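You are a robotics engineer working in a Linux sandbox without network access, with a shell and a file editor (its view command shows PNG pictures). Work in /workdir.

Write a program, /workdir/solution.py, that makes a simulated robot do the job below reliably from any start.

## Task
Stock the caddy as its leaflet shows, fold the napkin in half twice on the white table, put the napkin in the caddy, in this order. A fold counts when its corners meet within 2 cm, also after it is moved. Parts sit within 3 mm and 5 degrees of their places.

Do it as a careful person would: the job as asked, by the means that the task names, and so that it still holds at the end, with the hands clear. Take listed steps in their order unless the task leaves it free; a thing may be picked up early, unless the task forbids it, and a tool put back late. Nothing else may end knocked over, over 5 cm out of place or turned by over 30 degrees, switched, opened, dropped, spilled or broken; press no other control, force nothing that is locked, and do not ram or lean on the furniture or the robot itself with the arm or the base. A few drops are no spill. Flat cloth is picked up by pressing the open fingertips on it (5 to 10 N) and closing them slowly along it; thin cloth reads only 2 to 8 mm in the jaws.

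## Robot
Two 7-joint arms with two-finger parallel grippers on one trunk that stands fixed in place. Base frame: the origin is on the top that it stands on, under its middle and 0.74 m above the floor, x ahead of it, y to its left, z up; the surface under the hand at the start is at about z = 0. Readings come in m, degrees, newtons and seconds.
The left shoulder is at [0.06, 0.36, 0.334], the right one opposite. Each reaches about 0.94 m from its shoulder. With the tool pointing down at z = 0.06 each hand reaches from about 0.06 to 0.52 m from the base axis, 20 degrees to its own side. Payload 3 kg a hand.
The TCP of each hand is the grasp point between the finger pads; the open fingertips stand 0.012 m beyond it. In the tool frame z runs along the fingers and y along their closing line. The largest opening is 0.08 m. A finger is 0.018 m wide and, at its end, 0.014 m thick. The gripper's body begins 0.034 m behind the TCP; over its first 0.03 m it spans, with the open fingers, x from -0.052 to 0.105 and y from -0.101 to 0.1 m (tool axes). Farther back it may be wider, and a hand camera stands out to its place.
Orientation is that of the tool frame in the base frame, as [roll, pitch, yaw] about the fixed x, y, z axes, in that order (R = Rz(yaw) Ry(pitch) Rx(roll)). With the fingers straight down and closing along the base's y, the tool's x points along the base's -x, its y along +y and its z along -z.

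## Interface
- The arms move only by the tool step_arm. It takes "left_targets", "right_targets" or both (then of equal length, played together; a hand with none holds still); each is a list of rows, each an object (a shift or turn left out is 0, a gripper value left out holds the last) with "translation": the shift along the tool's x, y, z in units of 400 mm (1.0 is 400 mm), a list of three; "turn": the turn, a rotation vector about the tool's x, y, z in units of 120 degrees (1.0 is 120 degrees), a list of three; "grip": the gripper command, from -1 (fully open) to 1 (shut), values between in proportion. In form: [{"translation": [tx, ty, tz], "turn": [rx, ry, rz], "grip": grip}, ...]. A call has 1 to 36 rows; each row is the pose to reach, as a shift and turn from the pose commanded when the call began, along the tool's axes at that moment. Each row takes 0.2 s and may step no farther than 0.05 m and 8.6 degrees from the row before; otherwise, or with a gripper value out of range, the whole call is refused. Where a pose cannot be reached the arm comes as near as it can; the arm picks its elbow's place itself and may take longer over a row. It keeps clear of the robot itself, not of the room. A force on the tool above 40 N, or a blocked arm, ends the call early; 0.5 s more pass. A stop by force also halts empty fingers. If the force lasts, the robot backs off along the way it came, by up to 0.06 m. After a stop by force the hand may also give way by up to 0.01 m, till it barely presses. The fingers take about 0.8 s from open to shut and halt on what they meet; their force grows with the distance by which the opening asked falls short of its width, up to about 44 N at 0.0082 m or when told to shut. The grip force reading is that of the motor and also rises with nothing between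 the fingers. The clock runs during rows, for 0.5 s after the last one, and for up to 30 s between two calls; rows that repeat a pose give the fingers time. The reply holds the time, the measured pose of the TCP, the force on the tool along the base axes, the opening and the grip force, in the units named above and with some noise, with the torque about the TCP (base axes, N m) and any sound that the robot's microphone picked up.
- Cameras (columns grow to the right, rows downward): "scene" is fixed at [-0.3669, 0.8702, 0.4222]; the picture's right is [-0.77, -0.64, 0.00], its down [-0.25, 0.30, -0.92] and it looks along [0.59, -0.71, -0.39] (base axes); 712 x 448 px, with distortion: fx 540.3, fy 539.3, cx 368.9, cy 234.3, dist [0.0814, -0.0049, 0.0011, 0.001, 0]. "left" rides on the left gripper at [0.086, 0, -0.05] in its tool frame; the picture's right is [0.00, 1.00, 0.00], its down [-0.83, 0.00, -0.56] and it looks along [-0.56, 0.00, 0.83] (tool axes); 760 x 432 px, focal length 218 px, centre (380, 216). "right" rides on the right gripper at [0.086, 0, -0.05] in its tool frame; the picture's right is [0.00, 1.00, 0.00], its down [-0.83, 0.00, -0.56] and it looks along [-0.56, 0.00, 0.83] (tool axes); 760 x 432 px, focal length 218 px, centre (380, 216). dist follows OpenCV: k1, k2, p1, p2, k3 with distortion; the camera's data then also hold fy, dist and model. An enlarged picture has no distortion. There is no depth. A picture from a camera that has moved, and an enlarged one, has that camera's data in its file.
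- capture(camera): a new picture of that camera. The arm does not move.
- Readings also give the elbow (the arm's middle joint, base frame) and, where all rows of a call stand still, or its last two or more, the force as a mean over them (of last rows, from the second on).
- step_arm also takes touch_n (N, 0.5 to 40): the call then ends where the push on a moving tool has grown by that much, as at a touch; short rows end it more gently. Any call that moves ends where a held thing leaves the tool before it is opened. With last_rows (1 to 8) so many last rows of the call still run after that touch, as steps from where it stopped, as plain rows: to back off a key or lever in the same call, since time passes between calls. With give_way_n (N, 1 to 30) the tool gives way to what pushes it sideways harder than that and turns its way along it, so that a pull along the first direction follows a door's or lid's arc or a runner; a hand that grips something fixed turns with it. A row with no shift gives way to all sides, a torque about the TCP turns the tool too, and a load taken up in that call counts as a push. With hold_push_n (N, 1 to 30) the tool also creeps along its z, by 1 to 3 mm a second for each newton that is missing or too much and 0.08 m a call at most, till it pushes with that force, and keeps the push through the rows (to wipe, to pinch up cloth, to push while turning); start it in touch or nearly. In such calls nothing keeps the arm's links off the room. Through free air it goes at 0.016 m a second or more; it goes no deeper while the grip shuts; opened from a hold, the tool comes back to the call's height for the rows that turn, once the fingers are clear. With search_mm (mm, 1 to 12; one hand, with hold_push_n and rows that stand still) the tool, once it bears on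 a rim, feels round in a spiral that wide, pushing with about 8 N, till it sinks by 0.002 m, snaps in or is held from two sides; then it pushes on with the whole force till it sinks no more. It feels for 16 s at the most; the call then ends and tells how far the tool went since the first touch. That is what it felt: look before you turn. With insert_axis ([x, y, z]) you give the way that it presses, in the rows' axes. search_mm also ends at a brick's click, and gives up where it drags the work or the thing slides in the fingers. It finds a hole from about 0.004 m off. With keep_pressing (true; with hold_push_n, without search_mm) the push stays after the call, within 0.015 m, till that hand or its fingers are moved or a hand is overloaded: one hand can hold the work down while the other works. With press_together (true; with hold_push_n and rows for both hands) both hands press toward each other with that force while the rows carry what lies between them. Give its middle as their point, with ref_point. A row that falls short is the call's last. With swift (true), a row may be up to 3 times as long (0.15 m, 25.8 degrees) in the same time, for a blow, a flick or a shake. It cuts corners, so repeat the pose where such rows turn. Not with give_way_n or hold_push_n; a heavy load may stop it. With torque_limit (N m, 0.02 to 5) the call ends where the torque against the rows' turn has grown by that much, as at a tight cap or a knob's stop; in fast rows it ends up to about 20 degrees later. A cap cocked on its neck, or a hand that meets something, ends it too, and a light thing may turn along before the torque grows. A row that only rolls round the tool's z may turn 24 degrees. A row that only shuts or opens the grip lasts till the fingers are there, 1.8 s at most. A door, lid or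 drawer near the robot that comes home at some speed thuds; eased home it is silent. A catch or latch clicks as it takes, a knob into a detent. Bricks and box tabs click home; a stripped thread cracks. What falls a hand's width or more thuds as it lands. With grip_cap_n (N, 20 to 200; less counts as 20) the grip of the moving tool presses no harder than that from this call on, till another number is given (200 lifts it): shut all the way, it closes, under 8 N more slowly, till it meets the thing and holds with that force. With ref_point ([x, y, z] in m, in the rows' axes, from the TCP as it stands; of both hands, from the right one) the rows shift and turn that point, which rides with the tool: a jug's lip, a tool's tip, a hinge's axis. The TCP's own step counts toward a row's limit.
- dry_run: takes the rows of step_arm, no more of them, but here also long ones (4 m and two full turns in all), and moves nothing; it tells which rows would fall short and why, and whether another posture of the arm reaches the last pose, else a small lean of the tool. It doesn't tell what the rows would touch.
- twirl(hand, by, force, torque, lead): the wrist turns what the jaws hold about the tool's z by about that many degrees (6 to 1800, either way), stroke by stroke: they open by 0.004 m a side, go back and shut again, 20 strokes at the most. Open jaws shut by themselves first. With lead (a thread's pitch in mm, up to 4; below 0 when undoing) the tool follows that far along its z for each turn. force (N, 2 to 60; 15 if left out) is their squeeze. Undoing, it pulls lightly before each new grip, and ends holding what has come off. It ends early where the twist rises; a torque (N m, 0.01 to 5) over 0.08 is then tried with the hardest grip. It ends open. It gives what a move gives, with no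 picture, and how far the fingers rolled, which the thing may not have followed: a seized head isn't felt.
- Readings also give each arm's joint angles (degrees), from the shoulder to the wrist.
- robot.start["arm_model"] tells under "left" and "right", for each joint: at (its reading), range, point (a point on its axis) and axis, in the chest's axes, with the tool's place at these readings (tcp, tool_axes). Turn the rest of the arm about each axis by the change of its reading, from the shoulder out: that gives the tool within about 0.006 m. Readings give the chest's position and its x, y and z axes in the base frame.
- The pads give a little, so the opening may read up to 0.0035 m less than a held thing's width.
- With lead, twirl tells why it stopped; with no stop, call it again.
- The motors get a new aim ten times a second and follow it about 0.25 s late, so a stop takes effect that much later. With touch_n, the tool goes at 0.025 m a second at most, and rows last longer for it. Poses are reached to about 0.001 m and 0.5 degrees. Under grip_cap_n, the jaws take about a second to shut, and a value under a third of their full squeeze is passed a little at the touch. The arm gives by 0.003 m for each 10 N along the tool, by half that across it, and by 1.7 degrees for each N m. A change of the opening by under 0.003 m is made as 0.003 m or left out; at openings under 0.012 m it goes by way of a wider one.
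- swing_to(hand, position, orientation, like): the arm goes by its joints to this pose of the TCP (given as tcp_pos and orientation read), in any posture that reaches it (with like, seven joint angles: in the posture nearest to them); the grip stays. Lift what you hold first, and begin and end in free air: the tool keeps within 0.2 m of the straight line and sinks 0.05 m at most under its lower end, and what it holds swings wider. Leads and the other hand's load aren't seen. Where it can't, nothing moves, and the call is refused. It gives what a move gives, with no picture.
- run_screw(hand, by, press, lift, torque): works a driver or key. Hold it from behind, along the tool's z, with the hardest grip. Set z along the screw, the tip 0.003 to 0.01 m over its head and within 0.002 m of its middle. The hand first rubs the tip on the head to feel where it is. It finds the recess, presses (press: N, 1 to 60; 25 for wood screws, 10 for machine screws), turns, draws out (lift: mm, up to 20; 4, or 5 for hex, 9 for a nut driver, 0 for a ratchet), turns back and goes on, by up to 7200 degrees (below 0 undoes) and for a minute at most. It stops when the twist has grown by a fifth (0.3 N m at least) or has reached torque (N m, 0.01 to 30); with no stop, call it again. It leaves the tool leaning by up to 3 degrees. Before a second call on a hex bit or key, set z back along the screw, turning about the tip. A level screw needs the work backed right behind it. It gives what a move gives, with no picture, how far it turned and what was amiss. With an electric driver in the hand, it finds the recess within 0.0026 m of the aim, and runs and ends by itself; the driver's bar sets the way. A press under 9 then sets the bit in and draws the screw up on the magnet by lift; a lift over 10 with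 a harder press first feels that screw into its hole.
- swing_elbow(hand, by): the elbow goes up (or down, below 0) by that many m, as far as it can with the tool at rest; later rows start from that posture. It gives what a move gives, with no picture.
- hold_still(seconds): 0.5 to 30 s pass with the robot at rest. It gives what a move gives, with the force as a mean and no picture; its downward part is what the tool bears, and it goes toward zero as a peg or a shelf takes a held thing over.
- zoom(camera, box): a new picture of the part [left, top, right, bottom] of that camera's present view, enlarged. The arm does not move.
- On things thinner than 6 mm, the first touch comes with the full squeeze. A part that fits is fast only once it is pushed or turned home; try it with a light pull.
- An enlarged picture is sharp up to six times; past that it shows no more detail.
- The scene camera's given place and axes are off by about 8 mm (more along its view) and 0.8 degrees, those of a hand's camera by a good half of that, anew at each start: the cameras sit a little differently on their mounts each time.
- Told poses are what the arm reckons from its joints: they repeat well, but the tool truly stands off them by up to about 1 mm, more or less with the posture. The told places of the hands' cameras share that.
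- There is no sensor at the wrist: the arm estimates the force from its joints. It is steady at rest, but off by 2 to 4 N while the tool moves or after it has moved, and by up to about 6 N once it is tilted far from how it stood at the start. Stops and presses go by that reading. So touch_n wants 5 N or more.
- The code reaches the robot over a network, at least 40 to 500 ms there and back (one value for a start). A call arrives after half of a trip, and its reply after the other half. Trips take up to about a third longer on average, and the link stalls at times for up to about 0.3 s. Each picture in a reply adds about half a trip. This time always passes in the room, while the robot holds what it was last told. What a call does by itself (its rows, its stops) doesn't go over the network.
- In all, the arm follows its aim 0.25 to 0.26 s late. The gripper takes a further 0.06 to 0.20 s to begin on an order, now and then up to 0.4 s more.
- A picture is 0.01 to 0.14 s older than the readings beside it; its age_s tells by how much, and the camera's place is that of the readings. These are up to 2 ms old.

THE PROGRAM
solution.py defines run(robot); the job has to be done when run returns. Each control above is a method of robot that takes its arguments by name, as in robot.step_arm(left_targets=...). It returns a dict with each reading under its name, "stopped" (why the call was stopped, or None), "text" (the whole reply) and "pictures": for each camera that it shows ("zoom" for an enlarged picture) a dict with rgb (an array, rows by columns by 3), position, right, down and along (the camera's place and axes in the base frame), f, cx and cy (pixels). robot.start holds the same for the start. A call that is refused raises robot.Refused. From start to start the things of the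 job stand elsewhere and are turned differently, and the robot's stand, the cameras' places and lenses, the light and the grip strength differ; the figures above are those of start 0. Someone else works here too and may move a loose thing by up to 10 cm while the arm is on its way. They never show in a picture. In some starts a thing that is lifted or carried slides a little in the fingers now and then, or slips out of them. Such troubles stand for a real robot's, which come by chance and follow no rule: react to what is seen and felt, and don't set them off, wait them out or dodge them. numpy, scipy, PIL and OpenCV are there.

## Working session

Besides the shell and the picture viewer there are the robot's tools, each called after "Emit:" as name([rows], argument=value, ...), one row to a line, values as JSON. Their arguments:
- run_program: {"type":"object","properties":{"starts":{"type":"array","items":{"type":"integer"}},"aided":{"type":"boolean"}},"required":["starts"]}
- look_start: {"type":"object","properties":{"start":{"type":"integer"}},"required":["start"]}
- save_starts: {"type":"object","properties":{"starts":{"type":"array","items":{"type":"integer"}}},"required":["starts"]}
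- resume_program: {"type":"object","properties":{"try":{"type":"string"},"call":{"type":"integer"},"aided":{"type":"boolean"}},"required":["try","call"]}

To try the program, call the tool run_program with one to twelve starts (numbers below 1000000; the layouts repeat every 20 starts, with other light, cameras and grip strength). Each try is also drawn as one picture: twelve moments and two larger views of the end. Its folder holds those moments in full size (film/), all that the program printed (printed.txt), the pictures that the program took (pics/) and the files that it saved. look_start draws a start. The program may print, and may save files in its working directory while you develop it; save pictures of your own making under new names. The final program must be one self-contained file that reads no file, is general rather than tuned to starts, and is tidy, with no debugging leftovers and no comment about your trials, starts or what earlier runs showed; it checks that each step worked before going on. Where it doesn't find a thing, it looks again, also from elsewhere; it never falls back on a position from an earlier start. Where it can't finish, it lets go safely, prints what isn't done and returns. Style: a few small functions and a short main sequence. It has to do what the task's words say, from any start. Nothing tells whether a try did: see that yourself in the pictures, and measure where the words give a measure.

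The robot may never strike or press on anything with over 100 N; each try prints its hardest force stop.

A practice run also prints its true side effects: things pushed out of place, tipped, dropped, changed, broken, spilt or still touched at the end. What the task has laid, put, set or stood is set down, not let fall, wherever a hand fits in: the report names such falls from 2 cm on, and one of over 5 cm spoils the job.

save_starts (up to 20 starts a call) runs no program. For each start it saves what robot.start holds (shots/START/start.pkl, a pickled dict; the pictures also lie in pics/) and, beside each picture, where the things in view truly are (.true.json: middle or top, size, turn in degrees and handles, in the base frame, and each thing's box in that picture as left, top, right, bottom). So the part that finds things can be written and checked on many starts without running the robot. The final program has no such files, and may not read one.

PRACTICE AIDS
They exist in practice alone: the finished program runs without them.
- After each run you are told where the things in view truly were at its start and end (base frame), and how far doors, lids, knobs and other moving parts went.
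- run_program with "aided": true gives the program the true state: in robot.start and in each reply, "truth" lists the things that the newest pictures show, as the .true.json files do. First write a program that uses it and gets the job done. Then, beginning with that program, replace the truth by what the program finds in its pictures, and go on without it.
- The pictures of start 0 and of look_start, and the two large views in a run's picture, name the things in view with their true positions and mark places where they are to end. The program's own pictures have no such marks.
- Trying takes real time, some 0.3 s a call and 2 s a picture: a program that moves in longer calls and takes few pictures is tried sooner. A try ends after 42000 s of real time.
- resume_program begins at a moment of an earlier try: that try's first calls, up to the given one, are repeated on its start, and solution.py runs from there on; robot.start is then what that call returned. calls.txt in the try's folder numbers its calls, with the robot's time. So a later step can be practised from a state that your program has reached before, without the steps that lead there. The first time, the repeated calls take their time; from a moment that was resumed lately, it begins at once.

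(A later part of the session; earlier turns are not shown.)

```bash
cd /workdir && ls && wc -l src/* && cat build.sh && cat src/60_cloth.py
```

```text
__pycache__
an.py
build.sh
chk.py
cones.py
cs.sh
dry.py
e.py
ev.sh
exp
fv.py
jl.py
k1.py
k2.py
k3.py
k4.py
kin.py
leaf.py
lg.py
mont.py
names.py
nb.py
off.py
oh.py
oor.py
p.sh
pics
pr.sh
ps.py
pv.py
raw.py
rs.sh
runs
sh.sh
shots
show.py
solution.py
sq.py
src
src_bak_ctx11
src_bak_ctx14
src_bak_ctx15
src_bak_ctx16
src_bak_ctx17
st.py
start0
strain.py
sub.py
t1.py
t16.py
t17.py
t18.py
t19.py
t2.py
t20.py
t21.py
t3.py
tools_truth.py
v1.py
v2.py
var.sh
view
viz.py
  234 src/10_motion.py
   79 src/20_sight.py
   52 src/30_parts.py
  106 src/35_partsight.py
  176 src/40_stock.py
   83 src/50_clothsight.py
  466 src/60_cloth.py
 1196 total
#!/bin/bash
cat src/[0-8]*.py exp/dev.py "$@" > solution.py && python3 -m py_compile solution.py && date


# ---------------------------------------------------------------- handling the napkin

# The part of the table that both hands reach, the heading along which they draw the cloth side by side,
# and the bounds that they keep to while they work on it.
BENCH, AHEAD = np.array([0.38, -0.135]), 40
BOUNDS = np.float32([(0.12, -0.2), (0.3, -0.4), (0.78, -0.4), (0.78, -0.06), (0.54, -0.045), (0.54, 0.165), (0.12, 0.165)])
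BENCH_AXES = towards(np.array([AHEAD, AHEAD + 90]))
ASIDE = {"left": Pose(0.33, 0.14, 0.25, -45), "right": Pose(0.5, -0.5, 0.24, 0)}
OVERVIEW = Pose(0.51, -0.21, 0.29, 0, 30)
TURNTABLE, STRIP_MIDDLE, STRIP_BEARING = np.array([0.36, -0.175]), np.array([0.42, -0.165]), 135
ANCHOR, LAUNCH, LAUNCH_BEARING = np.array([0.18, -0.04]), np.array([0.41, -0.15]), 72
SKIM, PLEAT, HANG, TAB = 0.019, 0.049, 0.145, 0.043
STRIP, SQUARE = ((0.14, 0.182), (0.29, 0.36), 0.03), ((0.13, 0.2), (0.13, 0.2), 0.03)
OPEN_HAND = hand_points(WIDEST)


def bench(ahead, left):
    return BENCH + (ahead, left) @ BENCH_AXES


def see_napkin(arms):
    arms.swing("right", OVERVIEW)
    return Napkin(Chart(look(arms, BENCH, 0.28, 0), BENCH, 0.3, 0.002))


def see_tray(arms, caddy):
    """The napkin in or near the tray. The row of holes is left out of the picture, since the sauce is red too."""
    arms.move("right", Pose(*caddy.spot((0.06, 0.02)), 0.25, 0, 30))
    middle = caddy.spot(TRAY_MIDDLE)
    chart = Chart(look(arms, middle, 0.2, TRAY_FLOOR), middle, 0.2, TRAY_FLOOR + 0.004, 0.002)
    return Napkin(chart, caddy.beyond(chart.grid, np.array([0.16, 0.34]), (0.172, 0)) > 0, 0.18)


def eased(arms, hand, grasp):
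    """Near its own shoulder an arm cannot press lightly, so the wrist is tipped away from it as far as needed."""
    outward = grasp.spot - arms.links[hand].shoulder
    tilt = 280 * max(0.432 - length(outward), 0) / np.cos(np.radians(grasp.yaw - heading(outward)))
    return grasp._replace(tilt=tilt)


def clear_of_left(arms, grasp):
    """Whether the right hand and forearm would keep off the left hand."""
    left, forearm = arms.pose("left"), np.linspace(arms.links["right"].shoulder, grasp.spot)
    hands = [pose.place + pose.turn.apply(OPEN_HAND) for pose in (left, grasp)]
    return cdist(*hands).min() > 0.05 and length(forearm - left.spot).min() > 0.115


def workable(arms, hand, grasp):
    """Whether the hand has room for a pinch, at a spot where none has just failed."""
    links = arms.links[hand]
    spots = (grasp.place + grasp.turn.apply(OPEN_HAND))[:, :2]
    return (-14 < grasp.tilt < 37 and length(grasp.spot - links.shoulder) < 0.76
            and abs(wrapped(grasp.yaw - links.middle_yaw(grasp.spot))) < 155
            and all(length(grasp.spot - spot) > 0.05 for spot in arms.failed_spots[-4:])
            and all(cv2.pointPolygonTest(BOUNDS, spot, False) > 0 for spot in spots)
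            and (arms.gap("left") > 0.03 or clear_of_left(arms, grasp)))


def first_workable(arms, hand, napkin, grasps):
    grasps = (eased(arms, hand, grasp) for grasp in grasps if napkin.bears(grasp))
    return next((grasp for grasp in grasps if workable(arms, hand, grasp)), None)


def check_hold(arms, hands):
    if not all(0.0011 < arms.gap(hand) < 0.02 for hand in hands):
        raise Trouble("the napkin is not between the fingers")


def shut(arms, hands, rise=0.0):
    """Eases off the table and shuts the jaws. Where the cloth halts them early, they bite again."""
    gap = max(map(arms.gap, hands))
    arms.grip(hands, [gap, gap, gap / 2, 0], rises=rise)
    for wider in (0.004, 0.004, 0.008):
        loose = [hand for hand in hands if arms.now[hand + "_grasp_force"] < 13 or arms.gap(hand) > 0.006]
        if loose:
            print('   reshut',[(h,arms.gap(h),arms.now[h+'_grasp_force']) for h in loose]) #DEBUG
            arms.grip(loose, [max(map(arms.gap, loose)) + wider])
            arms.grip(loose, [0])
    print('   pinch',*[(h,vu(arms.pose(h).spot),round(arms.pose(h).yaw),round(arms.pose(h).tilt),arms.gap(h),round(arms.now[h+'_grasp_force'])) for h in hands],round(arms.now['time_s'])) #DEBUG
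    check_hold(arms, hands)


def straddle(step, gap):
    """The lean that puts the right fingertip so much lower than the left one."""
    return np.degrees(step / (gap + 0.014))


def stroke(arms, hands, widths, push, pinning=(0.0, 0.0), step=0.0):
    """Works the jaws through the widths with the fingertips pressed on the cloth. The pinning finger stays put."""
    gaps = np.r_[[widths[0]] * 4, np.linspace(*widths, int(np.ptp(widths) / 0.0036) + 2)]
    shifts, leans = np.outer(gaps[0] - gaps, pinning) / 2, straddle(step, gaps) - straddle(step, gaps[0])
    down = arms.pose([*hands][-1]).turn.inv().apply(-UP).tolist()
    stopped = arms.grip(hands, gaps, shifts, 0.0, leans, hold_push_n=push, insert_axis=down)["stopped"]
    if stopped and "left the tool" not in stopped:
        raise Trouble(f"a pinch ended early: {stopped}")
    return stopped


def skimming(grasp):
    """The pose in which the fingertips pass just over cloth that lies at the grasp's height."""
    return grasp.shifted(up=SKIM + abs(grasp.tilt) / 10000)


def gather(arms, grasps, wide, push=8, **options):
    """Pushes up a pleat and takes hold of it."""
    arms.travel({hand: [skimming(grasp)] for hand, grasp in grasps.items()})
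    for _ in range(3):
        stopped = stroke(arms, grasps, (wide, 0.013), push, **options)
        wide = max(map(arms.gap, grasps))
        if wide < 0.022:
            break
    shut(arms, grasps, 0.0015 + 0.0003 * push * (not stopped))


def hover(arms, grasps, gap):
    if None in grasps.values():
        raise Trouble("the napkin cannot be handled where it lies")
    for hand, grasp in grasps.items():
        arms.swing(hand, grasp.height(0.13))
    arms.travel({hand: [grasp.height(0.045)] for hand, grasp in grasps.items()}, gap=gap)


def pinch(arms, grasps, **options):
    arms.failed_spots += [grasp.spot for grasp in grasps.values() if grasp]
    hover(arms, grasps, PLEAT)
    gather(arms, grasps, PLEAT, **options)
    arms.failed_spots.clear()


def lift(arms, poses):
    arms.travel({hand: [arms.pose(hand).shifted(up=0.06), pose] for hand, pose in poses.items()}, speed=0.16, ease=3)


def trail(arms, ends, bearing, steps, **options):
    """Moves the cloth along the bearing by steps that are given as distances behind and above the ends."""
    arms.travel({hand: [end.shifted(-back * towards(bearing), up) for back, up in steps]
                 for hand, end in ends.items()}, **options)
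    check_hold(arms, ends)


def lay_halves(arms, ends, bearing, hang=HANG):
    """Lays down cloth that hangs in two halves. A calm, shallow landing keeps their hems from tucking under."""
    trail(arms, ends, bearing, [(hang + 0.09, hang + 0.03)], speed=0.14, ease=3)
    landing = [(hang + 0.08, hang + 0.01), (hang - 0.03, hang - 0.03), (0.02, 0.012), (0, 0)]
    trail(arms, ends, bearing, landing, speed=0.11, ease=3)
    cz(arms,'landed') #DEBUG
    lay_over(arms, SIDE, bearing, 0.05)


def span(arms):
    return length(arms.pose("left").place - arms.pose("right").place)


def abreast(arms, middle, z, bearing, apart):
    """Where both hands get when they move as one, to face the bearing on either side of a spot."""
    turn = wrapped(bearing + 90 - heading(arms.pose("left").spot - arms.pose("right").spot))
    return {hand: Pose(*(middle + side * apart / 2 * towards(bearing + 90)), z, arms.pose(hand).yaw + turn)
            for hand, side in SIDE.items()}


def lay_taut(arms, z, releasing, shaking=True):
    """Pulls the cloth taut between the hands, swings its lower edge out and draws it towards the robot."""
    aloft = bench(0.085, -0.01), 0.35, AHEAD
    lift(arms, abreast(arms, *aloft, max(span(arms) - 0.015, 0.2)))
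    check_hold(arms, SIDE)
    arms.travel({hand: [pose] for hand, pose in abreast(arms, *aloft, 0.44).items()}, speed=0.02, touch_n=7)
    print('   taut %.3f'%span(arms),[round(float(arms.now[h+'_ft_force'][:2]@BENCH_AXES[1])) for h in SIDE]) #DEBUG
    apart = span(arms) - 0.007
    if shaking:
        arms.travel({hand: [pose] + [pose.shifted(up=0.06), pose.shifted(up=-0.06)] * 4 + [pose] * 5
                     for hand, pose in abreast(arms, *aloft, apart - 0.008).items()}, speed=0.7, swift=True)
    slant = np.interp(apart, (0.305, 0.335), (0, 1))
    bearing, hang = AHEAD + 18 * slant, 0.265 - 0.05 * slant
    end = bench(0.11 * slant - 0.115, -0.167 - 0.075 * slant) + apart / 2 * towards(bearing + 90)
    landing = [(hang, hang + 0.04), (hang - 0.04, hang - 0.025), (0.02, 0.012), (0, 0)]
    trail(arms, abreast(arms, end, max(z, 0.022 + 0.03 * slant), bearing, apart), bearing + 180, landing, speed=0.18)
    lay_over(arms, releasing, bearing + 180, 0.035)
    let_go(arms, releasing)


def lay_over(arms, hands, bearing, sweep):
    """The jaws open, and the rear finger tips the standing pleat over ahead."""
    shifts = np.outer([0.005, 0.015, 0.025, (0.015 + sweep) / 2, sweep], towards(bearing))
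    arms.grip(hands, [0.02, 0.04, 0.04, 0.04, 0.04], shifts, [0, 0, 0.002, 0.008, 0.02])


def let_go(arms, hands):
    """Sets down what the hands hold and raises them."""
    holding = [hand for hand in hands if arms.gap(hand) < 0.03]
    astray = {hand: arms.pose(hand) for hand in holding if max(arms.pose(hand)[1:3]) > 0.08}
    with suppress(Trouble):
        arms.travel({hand: [pose._replace(y=min(pose.y, 0.05), z=0.06)] for hand, pose in astray.items()}, speed=0.12)
    if holding:
        arms.grip(holding, [0.04], rises=0.004)
    low = {hand: arms.pose(hand) for hand in hands if arms.pose(hand).z < 0.12}
    outward = np.clip(max([0, *((BENCH - pose.spot) @ BENCH_AXES[0] - 0.05 for pose in low.values())]), 0, 0.08)
    arms.travel({hand: [pose.height(0.05)] for hand, pose in low.items() if pose.z < 0.04})
    with suppress(Trouble):
        arms.travel({hand: [pose.shifted(up=0.04), pose.shifted(outward * BENCH_AXES[0]).height(0.15)]
                     for hand, pose in low.items()}, gap=WIDEST)


def stand_back(arms):
    """Frees both hands and takes the left one out of the picture."""
    let_go(arms, SIDE)
    way = ASIDE["left"].spot - arms.pose("left").spot
    with suppress(Trouble):
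        if span(arms) < 0.2:
            arms.move("left", arms.pose("left").shifted(0.45 * way, 0.03))
    if length(arms.pose("left").place - ASIDE["left"].place) > 0.01:
        arms.swing("left", ASIDE["left"])


def edge_grasps(hand, edges, score):
    """Pinches that close along the outline, the best first."""
    return [Pose(*(edge.spot + 0.015 * towards(edge.inward)), 0, wrapped(edge.inward, -60 * SIDE[hand], 180))
            for edge in sorted(edges, key=score, reverse=True)]


def draw_out(arms, heaped):
    """Trails the cloth over the table from the left hand. A heap first hangs, so that its lowest corner comes last."""
    yaw = AHEAD - 90
    route = [arms.pose("left").height(0.07)]
    if heaped:
        far = Pose(*bench(0.01, -0.165), 0.475, yaw).leaning(AHEAD + 90, 25)
        arms.move("left", route.pop().height(0.13), far.shifted(0.015 * BENCH_AXES[1]))
        arms.move("left", far, speed=0.01)
    route += [Pose(*bench(0.115, 0.22), 0.09, yaw), Pose(*bench(0.135, 0.27), 0.08, yaw - 20)]
    arms.move("left", *route, speed=0.14)
    check_hold(arms, ["left"])


def corner_grasps(tips, turns=(0, 180)):
    return [Pose(*(tip.spot + depth * towards(tip.inward)), 0, tip.inward + turn) for tip in tips if tip.merit > 0.2
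            for depth, turn in product((0.04, 0.052), turns)]


def first_hold(arms, napkin):
    """A corner for the left hand, the leftmost one if the cloth lies open, or else an outlying piece of hem."""
    pull = BENCH_AXES[1] * (0 if napkin.heaped else 3)
    corners = corner_grasps(sorted(napkin.tips(), key=lambda tip: -tip.merit - tip.spot @ pull))
    hems = edge_grasps("left", napkin.edges(), lambda edge: edge.merit + 2 * length(edge.spot - napkin.middle))
    return first_workable(arms, "left", napkin, corners + hems)


def second_hold(arms, napkin):
    """A piece of hem by a corner next to the held one. Near the opposite corner, the halves would hang together."""
    held = arms.pose("left").spot
    farthest = min(length(napkin.outline - held).max() - 0.07, CLOTH)
    corners = [tip.spot for tip in napkin.tips() if tip.merit > 0.3 and 0.22 < length(tip.spot - held) < farthest]

    def score(edge):
        away = length(edge.spot - held)
        by_corner = any(length(edge.spot - corner) < 0.06 for corner in corners)
        return edge.merit + 0.3 * by_corner - 5 * max(away - farthest, 0.24 - away, 0)

    edges = [edge for edge in napkin.edges() if length(edge.spot - held) > 0.215]
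    return first_workable(arms, "right", napkin, edge_grasps("right", edges, score))


def take_second_hold(arms):
    """The right hand tries hems till it has one ply alone."""
    for _ in range(3):
        grasp = second_hold(arms, see_napkin(arms))
        with suppress(Trouble):
            pinch(arms, {"right": grasp})
            if arms.gap("right") < 0.0025:
                return
            arms.failed_spots.append(grasp.spot)
        let_go(arms, ["right"])
    raise Trouble("the right hand finds no bare hem")


def next_corner(arms, napkin):
    """A pinch at the corner where the hem from the left hand's corner ends, if that lies bare."""
    held = arms.pose("left").spot
    tips = sorted(napkin.tips(), key=lambda tip: -heading(tip.spot - held))
    tips = [tip for tip in tips if 0.19 < length(tip.spot - held) < 0.325 and heading(tip.spot - held) > -35]
    return first_workable(arms, "right", napkin, corner_grasps(tips, (180, 0, 135, 225)))


def shake_out(arms, napkin):
    """The left hand keeps a corner. Laid out with any piece of hem, the cloth bares the next corner for the right."""
    arms.swing("right", ASIDE["right"])
    pinch(arms, {"left": first_hold(arms, napkin)})
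    for heaped in (napkin.heaped, True):
        arms.swing("right", ASIDE["right"])
        draw_out(arms, heaped)
        arms.failed_spots.append(arms.pose("left").spot)
        take_second_hold(arms)
        lay_taut(arms, 0.05, ["right"])
        arms.move("left", arms.pose("left").shifted(ANCHOR - arms.pose("left").spot), speed=0.1)
        grasp = next_corner(arms, see_napkin(arms))
        if grasp:
            pinch(arms, {"right": grasp})
            return lay_taut(arms, 0.022, SIDE)
    raise Trouble("no second corner came bare")


def slide(arms, start, end, turn):
    """The left hand presses on the napkin at one spot and slides it to another, turning it on the way."""
    grasp = Pose(*start, 0, -60 - turn / 2)
    arms.swing("right", ASIDE["right"])
    hover(arms, {"left": grasp}, 0.07)
    arms.move("left", skimming(grasp))
    arms.grip(["left"], [0.07] * 5, hold_push_n=8)
    pivot = Pose(*TURNTABLE, arms.pose("left").z, grasp.yaw)
    turned = pivot._replace(yaw=grasp.yaw + turn)
    arms.move("left", pivot, turned, turned.shifted(end - TURNTABLE), speed=0.05, hold_push_n=8)
    print('   slid',vu(start),vu(end),round(turn)) #DEBUG


def hem_holds(arms, napkin):
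    """A pinch for each hand near the ends of a long hem that faces away from the robot, or None."""
    for right, left in napkin.sides():
        bearing, long = heading(left - right), length(left - right)
        if napkin.heaped or not 0.24 < long < 0.36 or abs(wrapped(bearing - AHEAD - 80)) > 40:
            continue
        merit = np.mean([napkin.weave(spot, bearing) for spot in napkin.nearest(np.linspace(right, left, 7)[1:-1])])
        grasps = {}
        for hand, end in (("right", right), ("left", left)):
            spots = napkin.nearest(end - SIDE[hand] * np.arange(0.016, 0.08, 0.004)[:, None] * towards(bearing))
            grasps[hand] = first_workable(arms, hand, napkin, [
                Pose(*(spot + 0.034 * towards(bearing + 90)), 0, bearing - 180) for spot in spots])
        print('   hem',vu(right),vu(left),int(1000*long),round(bearing-130),'%.2f'%merit,[bool(g) for g in grasps.values()]) #DEBUG
        if (merit > 0.25 and all(grasps.values())
                and length(grasps["left"].spot - grasps["right"].spot) > max(0.205, long - 0.08)):
            return grasps
    return None


def shape(napkin, ahead, across, stray, bearing=AHEAD):
    """The napkin's corners, if it lies as a rectangle with its sides in those ranges, else None."""
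    corners = napkin.frame(bearing)
    sides, (least, most) = length(np.roll(corners, -1, 0) - corners), np.transpose([ahead, across] * 2)
    strays = [*length(napkin.nearest(corners) - corners),
              *(abs(cv2.pointPolygonTest(np.float32(corners), spot, True)) for spot in napkin.outline)]
    if (sides>least-0.05).all(): print('   shape',np.round(1000*sides).astype(int).tolist(),np.round(1000*np.array(strays[:4])).astype(int).tolist(),round(1000*max(strays[4:])),'dg',round(1000*float(np.diff(length(corners[:2]-corners[2:]))[0]))) #DEBUG
    return corners if np.all((least < sides) & (sides < most)) and max(strays) < stray else None


def lying(arms, *shaped):
    """Stands back and gives the napkin and its corners, provided that it has that shape."""
    stand_back(arms)
    napkin = see_napkin(arms)
    corners = shape(napkin, *shaped)
    if corners is None:
        raise Trouble("the napkin does not lie straight")
    return napkin, corners


def spread(arms):
    """Shakes the napkin out, then smooths it by its far hem till it lies square. Gives its corners."""
    smoothed = 0
    for _ in range(12):
        stand_back(arms)
        napkin = see_napkin(arms)
        corners = shape(napkin, (0.278, 0.335), (0.316, 0.342), 0.008 + 0.002 * smoothed)
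        if smoothed >= 2 and corners is not None:
            return corners
        grasps = hem_holds(arms, napkin) if smoothed < 5 else None
        if not grasps and not first_hold(arms, napkin):
            break
        with suppress(Trouble):
            if grasps:
                pinch(arms, grasps)
                lay_taut(arms, 0.022, SIDE, shaking=False)
            else:
                smoothed = 0
                shake_out(arms, napkin)
            smoothed += 1
    raise Trouble("the napkin would not lie open")


def crosswise(corners):
    return heading(corners[2:].sum(0) - corners[:2].sum(0))


def fold_first(arms, corners):
    """Lifted by the middles of two opposite hems, the napkin hangs in halves and is laid down so."""
    grasps = {}
    for hand, near, far in (("right", *corners[:2]), ("left", *corners[:1:-1])):
        along, left = towards(heading(far - near) + np.array([0, 90]))
        grasp = Pose(*(far - CLOTH / 2 * along - SIDE[hand] * 0.014 * left), 0, heading(-left))
        grasps[hand] = eased(arms, hand, grasp)
    pinch(arms, grasps)
    apart = span(arms) + 0.003
    lift(arms, abreast(arms, bench(0.03, -0.025), HANG + 0.05, AHEAD, apart))
    shot(arms,'hang1') #DEBUG
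    lay_halves(arms, abreast(arms, bench(-0.072, -0.022), 0.022, AHEAD, apart), AHEAD + 180)


def place_strip(arms, napkin, corners):
    """The inner ply creeps out in the second fold, so the end where it falls short goes to the right."""
    turn = wrapped(STRIP_BEARING - crosswise(corners))
    print('   overhang %.1f'%(napkin.overhang(corners[1], crosswise(corners))*29/6.283)) #DEBUG
    slide(arms, corners.mean(0), STRIP_MIDDLE, turn - 180 * (napkin.overhang(corners[1], crosswise(corners)) < 0))


def brush(arms, starts, way):
    """The fingertips pass close over the cloth, which pushes curls and rucks out over its edge."""
    arms.travel({hand: [arms.pose(hand).shifted(up=0.03), skimming(start).shifted(up=0.04), skimming(start)]
                 for hand, start in starts.items()}, gap=0.014)
    arms.travel({hand: [skimming(start).shifted(way)] for hand, start in starts.items()}, speed=0.08)
    cz(arms,'brushed') #DEBUG


def fold_second(arms, corners):
    """Both hands take the right end by its corners, turn it over, set it down low and brush it flat."""
    left, along = towards(crosswise(corners)), towards(heading(corners[1] - corners[0]))
    near = Pose(*(corners[0] + 0.022 * along + (TAB - 0.0285) * left), 0, crosswise(corners) - 90, 0, 2)
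    grasps = {"right": near, "left": near.shifted(0.125 * along)._replace(tilt=33)}
    runs = {"right": corners[3] - corners[0], "left": corners[2] - corners[1]}
    for hand in grasps:
        arms.swing(hand, grasps[hand].shifted(0.035 * SIDE[hand] * along, 0.115))
    arms.travel({hand: [grasp.height(0.045)] for hand, grasp in grasps.items()}, gap=0.057)
    gather(arms, grasps, 0.057, pinning=left)
    cz(arms,'pinched') #DEBUG
    arc = towards(np.arange(30, 181, 25)) * (-0.5, 1) + (0.5, 0)
    arms.travel({hand: [arms.pose(hand)._replace(z=0.025 + 0.005 * share + 0.1 * rise, lean=0)
                        .shifted(share * (run - 2 * TAB * left)).leaning(crosswise(corners), 16 * min(1, 1.2 * share))
                        for share, rise in arc] for hand, run in runs.items()}, speed=0.12)
    check_hold(arms, SIDE)
    cz(arms,'down') #DEBUG
    arms.grip(SIDE, [0.04])
    arms.travel({hand: [arms.pose(hand).shifted(0.06 * left, 0.006)] for hand in SIDE}, speed=0.1)
    cz(arms,'swept') #DEBUG
    for _ in range(2):
        brush(arms, {hand: grasps[hand].shifted(run - 0.115 * left, -0.0005) for hand, run in runs.items()}, 0.135 * left)
    arms.travel({hand: [grasps[hand].shifted(run).height(0.07), grasps[hand].shifted(0.9 * run).height(0.15)]
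                 for hand, run in runs.items()}, gap=WIDEST)


def stow(arms, corners, caddy):
    """Takes the folded napkin by its second crease and draws it low over the caddy's rim into the tray."""
    yaw = heading(corners[1] - corners[0])
    inward = towards(yaw + 90)
    grasps = {"right": Pose(*(corners[:2].mean(0) + 0.0155 * inward), 0, yaw, 20, straddle(0.002, 0.061))}
    hover(arms, grasps, 0.061)
    gather(arms, grasps, 0.061, pinning=inward, step=0.002)
    gaps(shot(arms,'pinch3')) #DEBUG
    gate = Pose(*caddy.spot(TRAY_MIDDLE + (0, 0.17)), 0.05, caddy.angle - 8, 20)
    inside = Pose(*caddy.spot(TRAY_MIDDLE + (0, -0.02)), 0.05, caddy.angle, 20, -8)
    end = Pose(*caddy.spot(TRAY_MIDDLE + (0, -0.05)), 0.032, caddy.angle, 20, -14)
    arms.move("right", arms.pose("right").height(0.03), gate, speed=0.07)
    check_hold(arms, ["right"])
    arms.move("right", inside, end, speed=0.07)
    lay_over(arms, ["right"], caddy.angle - 90, 0.025)
    arms.move("right", arms.pose("right").shifted(up=0.05), end.height(0.2))


def fetch(arms, caddy):
    """The right hand brings the napkin to the bench from in or near the caddy."""
    napkin, standing = see_tray(arms, caddy), {part: caddy.seat(part) for part in PARTS}
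    depths = ndimage.distance_transform_edt(napkin.mask)[napkin.mask]
    for spot, yaw in product(napkin.spots[np.argsort(-depths)[::25]], (0, -25)):
        grasp = eased(arms, "right", Pose(*spot, TRAY_FLOOR * (caddy.beyond(spot) < 0), yaw))
        if grasp.tilt < 36 and clearance(grasp.shifted(up=0.014), OPEN_HAND, caddy, standing) > 0.003:
            break
    else:
        raise Trouble("the napkin cannot be handled where it lies")
    arms.move("right", grasp.height(0.25), grasp.height(0.05), gap=PLEAT)
    gather(arms, {"right": grasp}, PLEAT)
    arms.move("right", grasp.height(0.33), Pose(*BENCH, 0.3, 0), Pose(*bench(0, 0.03), 0.05, 0), speed=0.14)
```

```bash
cd /workdir && cat src/10_motion.py src/40_stock.py
```

```text
"""Stocks the table caddy as its leaflet shows, folds the napkin in half twice and lays it in the caddy."""
from collections import namedtuple
from contextlib import suppress
from itertools import product

import cv2
import numpy as np
from scipy import ndimage
from scipy.optimize import least_squares
from scipy.spatial.distance import cdist
from scipy.spatial.transform import Rotation

SIDE = {"left": 1, "right": -1}
UP = np.array([0.0, 0.0, 1.0])
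WIDEST = 0.08
FLIP = Rotation.from_euler("y", 180, degrees=True)


class Trouble(Exception):
    """A step did not work."""


def at(spot, z):
    return np.array([spot[0], spot[1], z], float)


def towards(degrees):
    angle = np.radians(degrees)
    return np.stack([np.cos(angle), np.sin(angle)], -1)


def heading(vector):
    return np.degrees(np.arctan2(vector[1], vector[0]))


def length(vector):
    return np.linalg.norm(vector, axis=-1)


def wrapped(degrees, middle=0.0, period=360.0):
    return (degrees - middle + period / 2) % period - period / 2 + middle


# ---------------------------------------------------------------- arms

class Pose(namedtuple("Pose", "x y z yaw tilt lean", defaults=(0.0, 0.0))):
    """Fingers down. Yaw 0 has the camera on the robot's side, tilt raises the camera, lean tips the hand sideways."""

    @classmethod
    def of(cls, place, turn):
        return cls(*place, *(turn * FLIP).as_euler("xyz", degrees=True)[::-1])

    @property
    def place(self):
        return np.array(self[:3])

    @property
    def spot(self):
        return np.array(self[:2])

    @property
    def turn(self):
        return Rotation.from_euler("xyz", [self.lean, self.tilt, self.yaw], degrees=True) * FLIP

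    def height(self, z):
        return self._replace(z=z)

    def shifted(self, across=(0.0, 0.0), up=0.0):
        return self._replace(x=self.x + across[0], y=self.y + across[1], z=self.z + up)

    def leaning(self, bearing, angle):
        """The same place, with the wrist tipped by that angle towards the bearing."""
        tipping = Rotation.from_rotvec(at(angle * towards(bearing + 90), 0), degrees=True)
        return Pose.of(self.place, tipping * self.turn)


class Linkage:
    """One arm's kinematics, to tell beforehand what posture a move leads to."""

    def __init__(self, hand, start):
        self.side = SIDE[hand]
        self.model = {key: np.array(value) for key, value in start["arm_model"][hand].items()}
        self.chest = np.array(start["chest position"]), np.array(start["chest axes"]).T
        self.shoulder = (self.chest[0] + self.chest[1] @ self.model["point"][0])[:2]

    def forward(self, joints):
        model, (shift, turn), axes, points = self.model, self.chest, [], []
        spins = Rotation.from_rotvec(model["axis"] * (joints - model["at"])[:, None], degrees=True).as_matrix()
        for axis, point, spin in zip(model["axis"], model["point"], spins):
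            axes.append(turn @ axis)
            points.append(turn @ point + shift)
            shift, turn = shift + turn @ (point - spin @ point), turn @ spin
        return turn @ model["tcp"] + shift, turn @ model["tool_axes"].T, np.array(axes), np.array(points)

    def solve(self, joints, pose, rounds=3):
        joints, place, turn = np.array(joints, float), pose.place, pose.turn.as_matrix()
        for _ in range(rounds):
            tcp, tool, axes, points = self.forward(joints)
            miss = np.r_[place - tcp, Rotation.from_matrix(turn @ tool.T).as_rotvec()]
            slope = np.vstack([np.cross(axes, tcp - points).T, axes.T])
            step = np.degrees(slope.T @ np.linalg.solve(slope @ slope.T + 1e-5 * np.eye(6), miss))
            joints += step / max(1.0, np.abs(step).max() / 20)
        return joints

    def middle_yaw(self, spot):
        return heading(spot - self.shoulder) + self.side * self.model["range"][6].mean()

    def unwound(self, pose):
        """The same pose with its yaw counted the way round that the wrist can turn."""
        return pose._replace(yaw=wrapped(pose.yaw, self.middle_yaw(pose.spot)))

    def easy_posture(self, pose):
        """Joint angles for a pose with the elbow straight up."""
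        pose, bearing = self.unwound(pose), heading(pose.spot - self.shoulder)
        joints = np.array([-self.side * bearing, 10, 0, 120, 0, 50, self.side * (pose.yaw - bearing)])
        for _ in range(4):
            joints[0], joints[2] = joints[0] + joints[2] / 2, joints[2] / 2
            joints = self.solve(joints, pose, 5)
        return joints

    def follows(self, joints, poses, spare=-6.0):
        """Whether the arm gets through the poses with its joints off their ends and its elbow tucked in."""
        low, high = self.model["range"].T
        for pose in poses:
            joints = self.solve(joints, pose)
            tcp, _, _, points = self.forward(joints)
            if (length(tcp - pose.place) > 0.003 or min(*(joints - low), *(high - joints)) < spare
                    or self.side * (points[3][1] - self.shoulder[1]) > 0.17):
                return False
        return True


def between(routes, speed=0.2, ease=1):
    """Cuts routes of equally many poses, one for each hand, into rows. Changes of pace take ease rows."""
    routes = np.array(routes, float).swapaxes(0, 1)
    rows = [routes[0]] * (ease - 1)
    for first, last in zip(routes, routes[1:]):
        step = last - first
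        count = int(max(length(step[:, :3]).max() / (0.2 * speed), length(step[:, 3:]).max() / 7.5)) + 1
        rows += [first + step * (row + 1) / count for row in range(count)]
    rows += [routes[-1]] * (ease - 1)
    rows = [np.mean(rows[row:row + ease], 0) for row in range(len(rows) - ease + 1)]
    return [[Pose(*pose) for pose in track] for track in np.swapaxes(rows, 0, 1)]


class Arms:
    """The robot's controls in base coordinates, with its newest readings."""

    def __init__(self, robot):
        self.robot = robot
        self.now = dict(robot.start)
        self.links = {hand: Linkage(hand, robot.start) for hand in SIDE}
        self.mount = np.zeros(6)
        self.failed_spots = []

    def call(self, name, **arguments):
        try:
            reply = getattr(self.robot, name)(**arguments)
        except self.robot.Refused as refusal:
            raise Trouble(f"{name} was refused: {refusal}") from None
        self.now.update(reply)
        return reply

    def pose(self, hand):
        turn = Rotation.from_euler("xyz", self.now[hand + "_orientation"], degrees=True)
        return self.links[hand].unwound(Pose.of(self.now[hand + "_tcp_pos"], turn))

    def gap(self, hand):
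        return self.now[hand + "_finger_gap"]

    def rows(self, hand, poses, gaps):
        here = self.pose(hand)
        back = here.turn.inv()
        rows = [{"translation": (back.apply(pose.place - here.place) / 0.4).tolist(),
                 "turn": ((back * pose.turn).as_rotvec(degrees=True) / 120).tolist()} for pose in poses]
        for row, gap in zip(rows, gaps):
            row["grip"] = float(np.clip(1 - 2 * gap / WIDEST, -1, 1))
        return rows

    def prepare(self, hand, track):
        """Makes sure that the arm can follow the track, if need be by raising an elbow that has drifted aside."""
        if not self.links[hand].follows(self.now[hand + "_joint angles"], track):
            self.call("swing_elbow", hand=hand, by=0.1)
            print('   elbow',hand,np.round(self.now[hand + "_joint angles"]).astype(int).tolist()) #DEBUG
            if not self.links[hand].follows(self.now[hand + "_joint angles"], track):
                raise Trouble(f"the {hand} arm cannot make a move safely")

    def travel(self, routes, speed=0.2, ease=1, gap=None, **options):
        """Takes the hands together through their poses on straight lines."""
        if not routes:
            return None
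        lines = [[self.pose(hand), *map(self.links[hand].unwound, route)] for hand, route in routes.items()]
        tracks = dict(zip(routes, between(lines, speed, ease)))
        for hand, track in tracks.items():
            self.prepare(hand, track)
        for first in range(0, len(track), 36):
            reply = self.call("step_arm", **options, **{
                hand + "_targets": self.rows(hand, track[first:first + 36], [] if gap is None else [gap])
                for hand, track in tracks.items()})
            if "out of reach" in reply["text"] or reply["stopped"] and "touch_n" not in options:
                raise Trouble(f"a move ended early: {reply['stopped'] or 'out of reach'}")
            if reply["stopped"]:
                break
        return reply

    def move(self, hand, *route, **options):
        return self.travel({hand: route}, **options)

    def settle(self, hand, *route, **options):
        """A move that takes out what the arm falls short by at its end."""
        if len(route) > 1 or length(self.pose(hand).place - route[0].place) > 0.002:
            self.move(hand, *route, **options)
        for _ in range(2):
            if length(self.pose(hand).spot - route[-1].spot) > 0.0004:
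                self.move(hand, route[-1])

    def swing(self, hand, pose):
        """Goes through free air by the joints, which also brings the elbow back up, or else on a straight line."""
        try:
            self.call("swing_to", hand=hand, position=pose.place.tolist(),
                      orientation=pose.turn.as_euler("xyz", degrees=True).tolist(),
                      like=self.links[hand].easy_posture(pose).tolist())
        except Trouble:
            self.move(hand, pose)
        if length(self.pose(hand).place - pose.place) > 0.01:
            raise Trouble(f"the {hand} arm did not get where it was sent")

    def grip(self, hands, gaps, shifts=0.0, rises=0.0, leans=0.0, **options):
        """Works the jaws, a row for each gap, with a small move of the hand to go with each."""
        moves = np.zeros((len(gaps), 6))
        moves[:, :2], moves[:, 2], moves[:, 5] = shifts, rises, leans
        return self.call("step_arm", **options, **{
            hand + "_targets": self.rows(hand, [Pose(*pose) for pose in self.pose(hand) + moves], gaps)
            for hand in hands})


# ---------------------------------------------------------------- stocking

OVER_PARTS = 0.16


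def hand_points(gap):
    """Points that fill the fingers, the gripper's body, its camera and the wrist, in the tool's axes."""
    boxes = [((-0.009, 0.009), (gap / 2, gap / 2 + 0.014), (-0.01, 0.012)),
             ((-0.01, 0.01), (gap / 2, gap / 2 + 0.03), (-0.034, -0.015)),
             ((-0.03, 0.03), (0, 0.101), (-0.1, -0.034)),
             ((-0.055, -0.03), (0, 0.016), (-0.08, -0.045)),
             ((0.075, 0.11), (0, 0.016), (-0.08, -0.045)),
             ((0.03, 0.11), (0, 0.016), (-0.1, -0.07)),
             ((-0.05, 0.05), (0, 0.05), (-0.28, -0.27))]
    half = np.array([point for box in boxes
                     for point in product(*(np.linspace(*span, int(np.ptp(span) / 0.012) + 2) for span in box))])
    return np.vstack([half, half * (1, -1, 1)])


def clearance(pose, hand, caddy, standing):
    """The hand's room from the caddy and the parts. On the outer side it has to keep close over the caddy."""
    points = pose.place + pose.turn.apply(hand)
    spots, heights = points[:, :2], points[:, 2]
    frame = np.max([caddy.beyond(spots), -caddy.beyond(spots, TRAY_SIZE, TRAY_MIDDLE), heights - CADDY_TOP], 0)
    room = [frame.min(), spots[:, 1].min() - caddy.corners[:, 1].min() + 0.045]
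    for part, foot in standing.items():
        away, over = length(spots - foot[:2]), heights - foot[2]
        if length(pose.spot - foot[:2]) > 0.01:
            room += [np.maximum(away - part.radius, over - 0.65 * part.height).min(),
                     np.maximum(away - max(part.mark.radii) - 0.002, over - part.height).min()]
    return min(room)


def socket_depth(part):
    return (CADDY_TOP if part.seat == TRAY_FLOOR else TRAY_FLOOR + PARTS[part.hole].height) - part.seat


def way_to(pick, put):
    """From above the place, and turning only once it is off the row, to where the hand looks at the part."""
    way = pick.spot - put.spot
    lookout = pick.shifted(-0.15 * bool(pick.tilt) * way).height(max(pick.z + 0.06, 0.13))
    return [put.height(OVER_PARTS), put.shifted(way / 2).height(OVER_PARTS), lookout]


def carrying_route(part, pick, put, caddy, standing):
    """From the grasp to above the place, as low as there is room, so that a part that slips has not far to fall."""
    foot = np.c_[part.radius * towards(np.arange(0, 360, 30)), np.full(12, -part.grip_height)]
    load = np.vstack([hand_points(part.grip_width), pick.turn.inv().apply(foot)])
    way, lifted = put.spot - pick.spot, pick.shifted(up=0.015)
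    shares = max(1 - 0.09 / max(length(way), 0.09), 0), 0.15 * bool(pick.tilt)
    for share, level in product(shares, np.arange(put.z + socket_depth(part) + 0.015, 0.22, 0.01)):
        route = [lifted, lifted.shifted(share * way), lifted.shifted(share * way).height(level), put.height(level)]
        if all(clearance(pose.shifted(up=-0.008), load, caddy, standing) > 0.002 for pose in between([route], 0.06)[0]):
            return route
    return None


def plan_transfer(links, part, source, caddy, standing, tried):
    """The roomiest and most upright way of holding the hand in which the arm can make the whole transfer."""
    hand = hand_points(part.grip_width + 0.014)
    options = []
    for tilt in (0, 5, 15, 25, 32):
        ends = [{yaw: links.unwound(Pose(*foot, yaw, tilt).shifted(up=part.grip_height)) for yaw in range(0, 360, 5)}
                for foot in (source, caddy.seat(part))]
        rooms = [{yaw: clearance(pose, hand, caddy, standing) for yaw, pose in end.items()} for end in ends]
        for yaw, spin in product(ends[0], range(-150, 181, 30)):
            pick, put = ends[0][yaw], ends[1][(yaw + spin) % 360]
            room = min(rooms[0][yaw], rooms[1][(yaw + spin) % 360], 0.01)
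            strain = sum(abs(pose.yaw - heading(pose.spot - links.shoulder)) for pose in (pick, put))
            repeats = sum(abs(pick.yaw - other.yaw) < 40 and length(pick.spot - other.spot) < 0.005 for other in tried)
            if room > 0:
                options.append((tilt + abs(spin) + strain / 20 - 3000 * room + 50 * repeats, pick, put))
    hopeless = set()
    for _, pick, put in sorted(options):
        if pick not in hopeless:
            route = carrying_route(part, pick, put, caddy, standing)
            if route and links.follows(links.easy_posture(put.height(OVER_PARTS)),
                                       between([[*way_to(pick, put), pick, *route, put]])[0], 2.5):
                return pick, route, put
            hopeless.add(pick)
    raise Trouble(f"there is no safe way to move the {part.name}")


def sighted(arms, mark, foot):
    """How far off its expected place a thing under the hand stands."""
    view = look(arms, foot[:2], 0.045, foot[2] + mark.height)
    found, score = pinpoint(view, mark, foot, 0.005)
    print('     sighted',np.round(1000*(found-foot)[:2],1),'%.2f/%.2f'%(score,pinpoint(view, mark, foot, 0.025)[1])) #DEBUG
    if score < max(0.17, 0.65 * pinpoint(view, mark, foot, 0.025)[1]):
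        raise Trouble("something is not where it should stand")
    return (found - foot)[:2]


def holds(arms, part):
    return abs(arms.gap("right") - part.grip_width + 0.001) < 0.004


def aim(arms, part, caddy, placed, put):
    """Turns the hand over the middle of the caddy, and then gives the put, corrected by a close look at the place."""
    middle = caddy.spot((0.05, 0.02))
    arms.move("right", arms.pose("right").height(0.19), arms.pose("right")._replace(x=middle[0], y=middle[1], z=0.19))
    arms.swing("right", put._replace(x=middle[0], y=middle[1], z=0.19))
    arms.move("right", put.height(0.19), put.shifted(up=0.075 if part.seat == TRAY_FLOOR else 0.1))
    return put.shifted(sighted(arms, *caddy.uppermost(part.hole, placed)))


def take(arms, part, foot, pick, put):
    arms.move("right", *way_to(pick, put), gap=part.grip_width + 0.014)
    pick = pick.shifted(sighted(arms, part.mark, foot))
    arms.settle("right", pick.height(foot[2] + part.height + 0.022))
    if arms.move("right", pick, speed=0.025, touch_n=8)["stopped"] and arms.pose("right").z > pick.z + 0.003:
        raise Trouble(f"the fingers met something beside the {part.name}")
    arms.settle("right", pick)
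    arms.grip(["right"], [0])
    if not holds(arms, part):
        raise Trouble(f"the {part.name} is not between the fingers")


def lower_into_place(arms, part, put):
    """Lowers the part by touch. Where it meets a rim, it is lifted off and tried close by."""
    depth = socket_depth(part)
    ways = towards(put.yaw + np.array([0, 180, 90, 270, 45, 225, 135, 315]))
    for offset in [(0, 0), *(0.002 * ways[:4]), *(0.004 * ways)]:
        over = put.shifted(offset, depth + 0.01)
        arms.settle("right", arms.pose("right").height(over.z), over, speed=0.1)
        arms.move("right", put.shifted(offset, -0.005), speed=0.015, touch_n=6)
        print('     lowered',np.round(1000*np.array(offset),1),round(1000*(arms.pose('right').z-put.z),1)) #DEBUG
        if not holds(arms, part):
            raise Trouble(f"the {part.name} slipped out")
        if arms.pose("right").z < put.z + 0.55 * depth:
            return
    raise Trouble(f"the {part.name} does not go into its place")


def place(arms, part, put):
    lower_into_place(arms, part, put)
    if part.name.endswith("cap"):
        reply = arms.grip(["right"], [0] * 8, hold_push_n=28, insert_axis=put.turn.inv().apply(-UP).tolist())
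        if "snap" not in reply["text"] and arms.pose("right").z > put.z + 0.0005:
            raise Trouble(f"the {part.name} did not click")
    arms.grip(["right"], [part.grip_width + 0.012])
    arms.move("right", arms.pose("right").shifted(up=0.07))
    sighted(arms, part.mark, at(put.spot, part.seat))


def stock_caddy(arms):
    caddy, feet = survey(arms, [], PARTS)
    for count, part in enumerate(PARTS):
        placed, waiting = PARTS[:count], PARTS[count + 1:]
        in_hand, tried = False, []
        for tries_left in range(3, -1, -1):
            print(part.name,arms.now['time_s']) #DEBUG
            try:
                if in_hand:
                    put = aim(arms, part, caddy, placed, put.shifted(caddy.seat(part)[:2] - put.spot))
                else:
                    twin = min((other for other in feet if other.mark == part.mark and other not in placed),
                               key=lambda other: length(feet[other] - caddy.seat(part)))
                    feet[part], feet[twin] = feet[twin], feet[part]
                    standing = {other: feet[other] for other in waiting} | {other: caddy.seat(other) for other in placed}
                    pick, route, put = plan_transfer(arms.links["right"], part, feet[part], caddy, standing, tried)
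                    tried.append(pick)
                    put = aim(arms, part, caddy, placed, put)
                    take(arms, part, feet[part], pick, put)
                    arms.move("right", *route, speed=0.1)
                place(arms, part, put)
                break
            except Trouble:
                if not tries_left:
                    raise
                in_hand = holds(arms, part)
                arms.move("right", arms.pose("right").height(0.2))
                caddy, feet = survey(arms, placed, waiting if in_hand else [part, *waiting])
    return caddy
```

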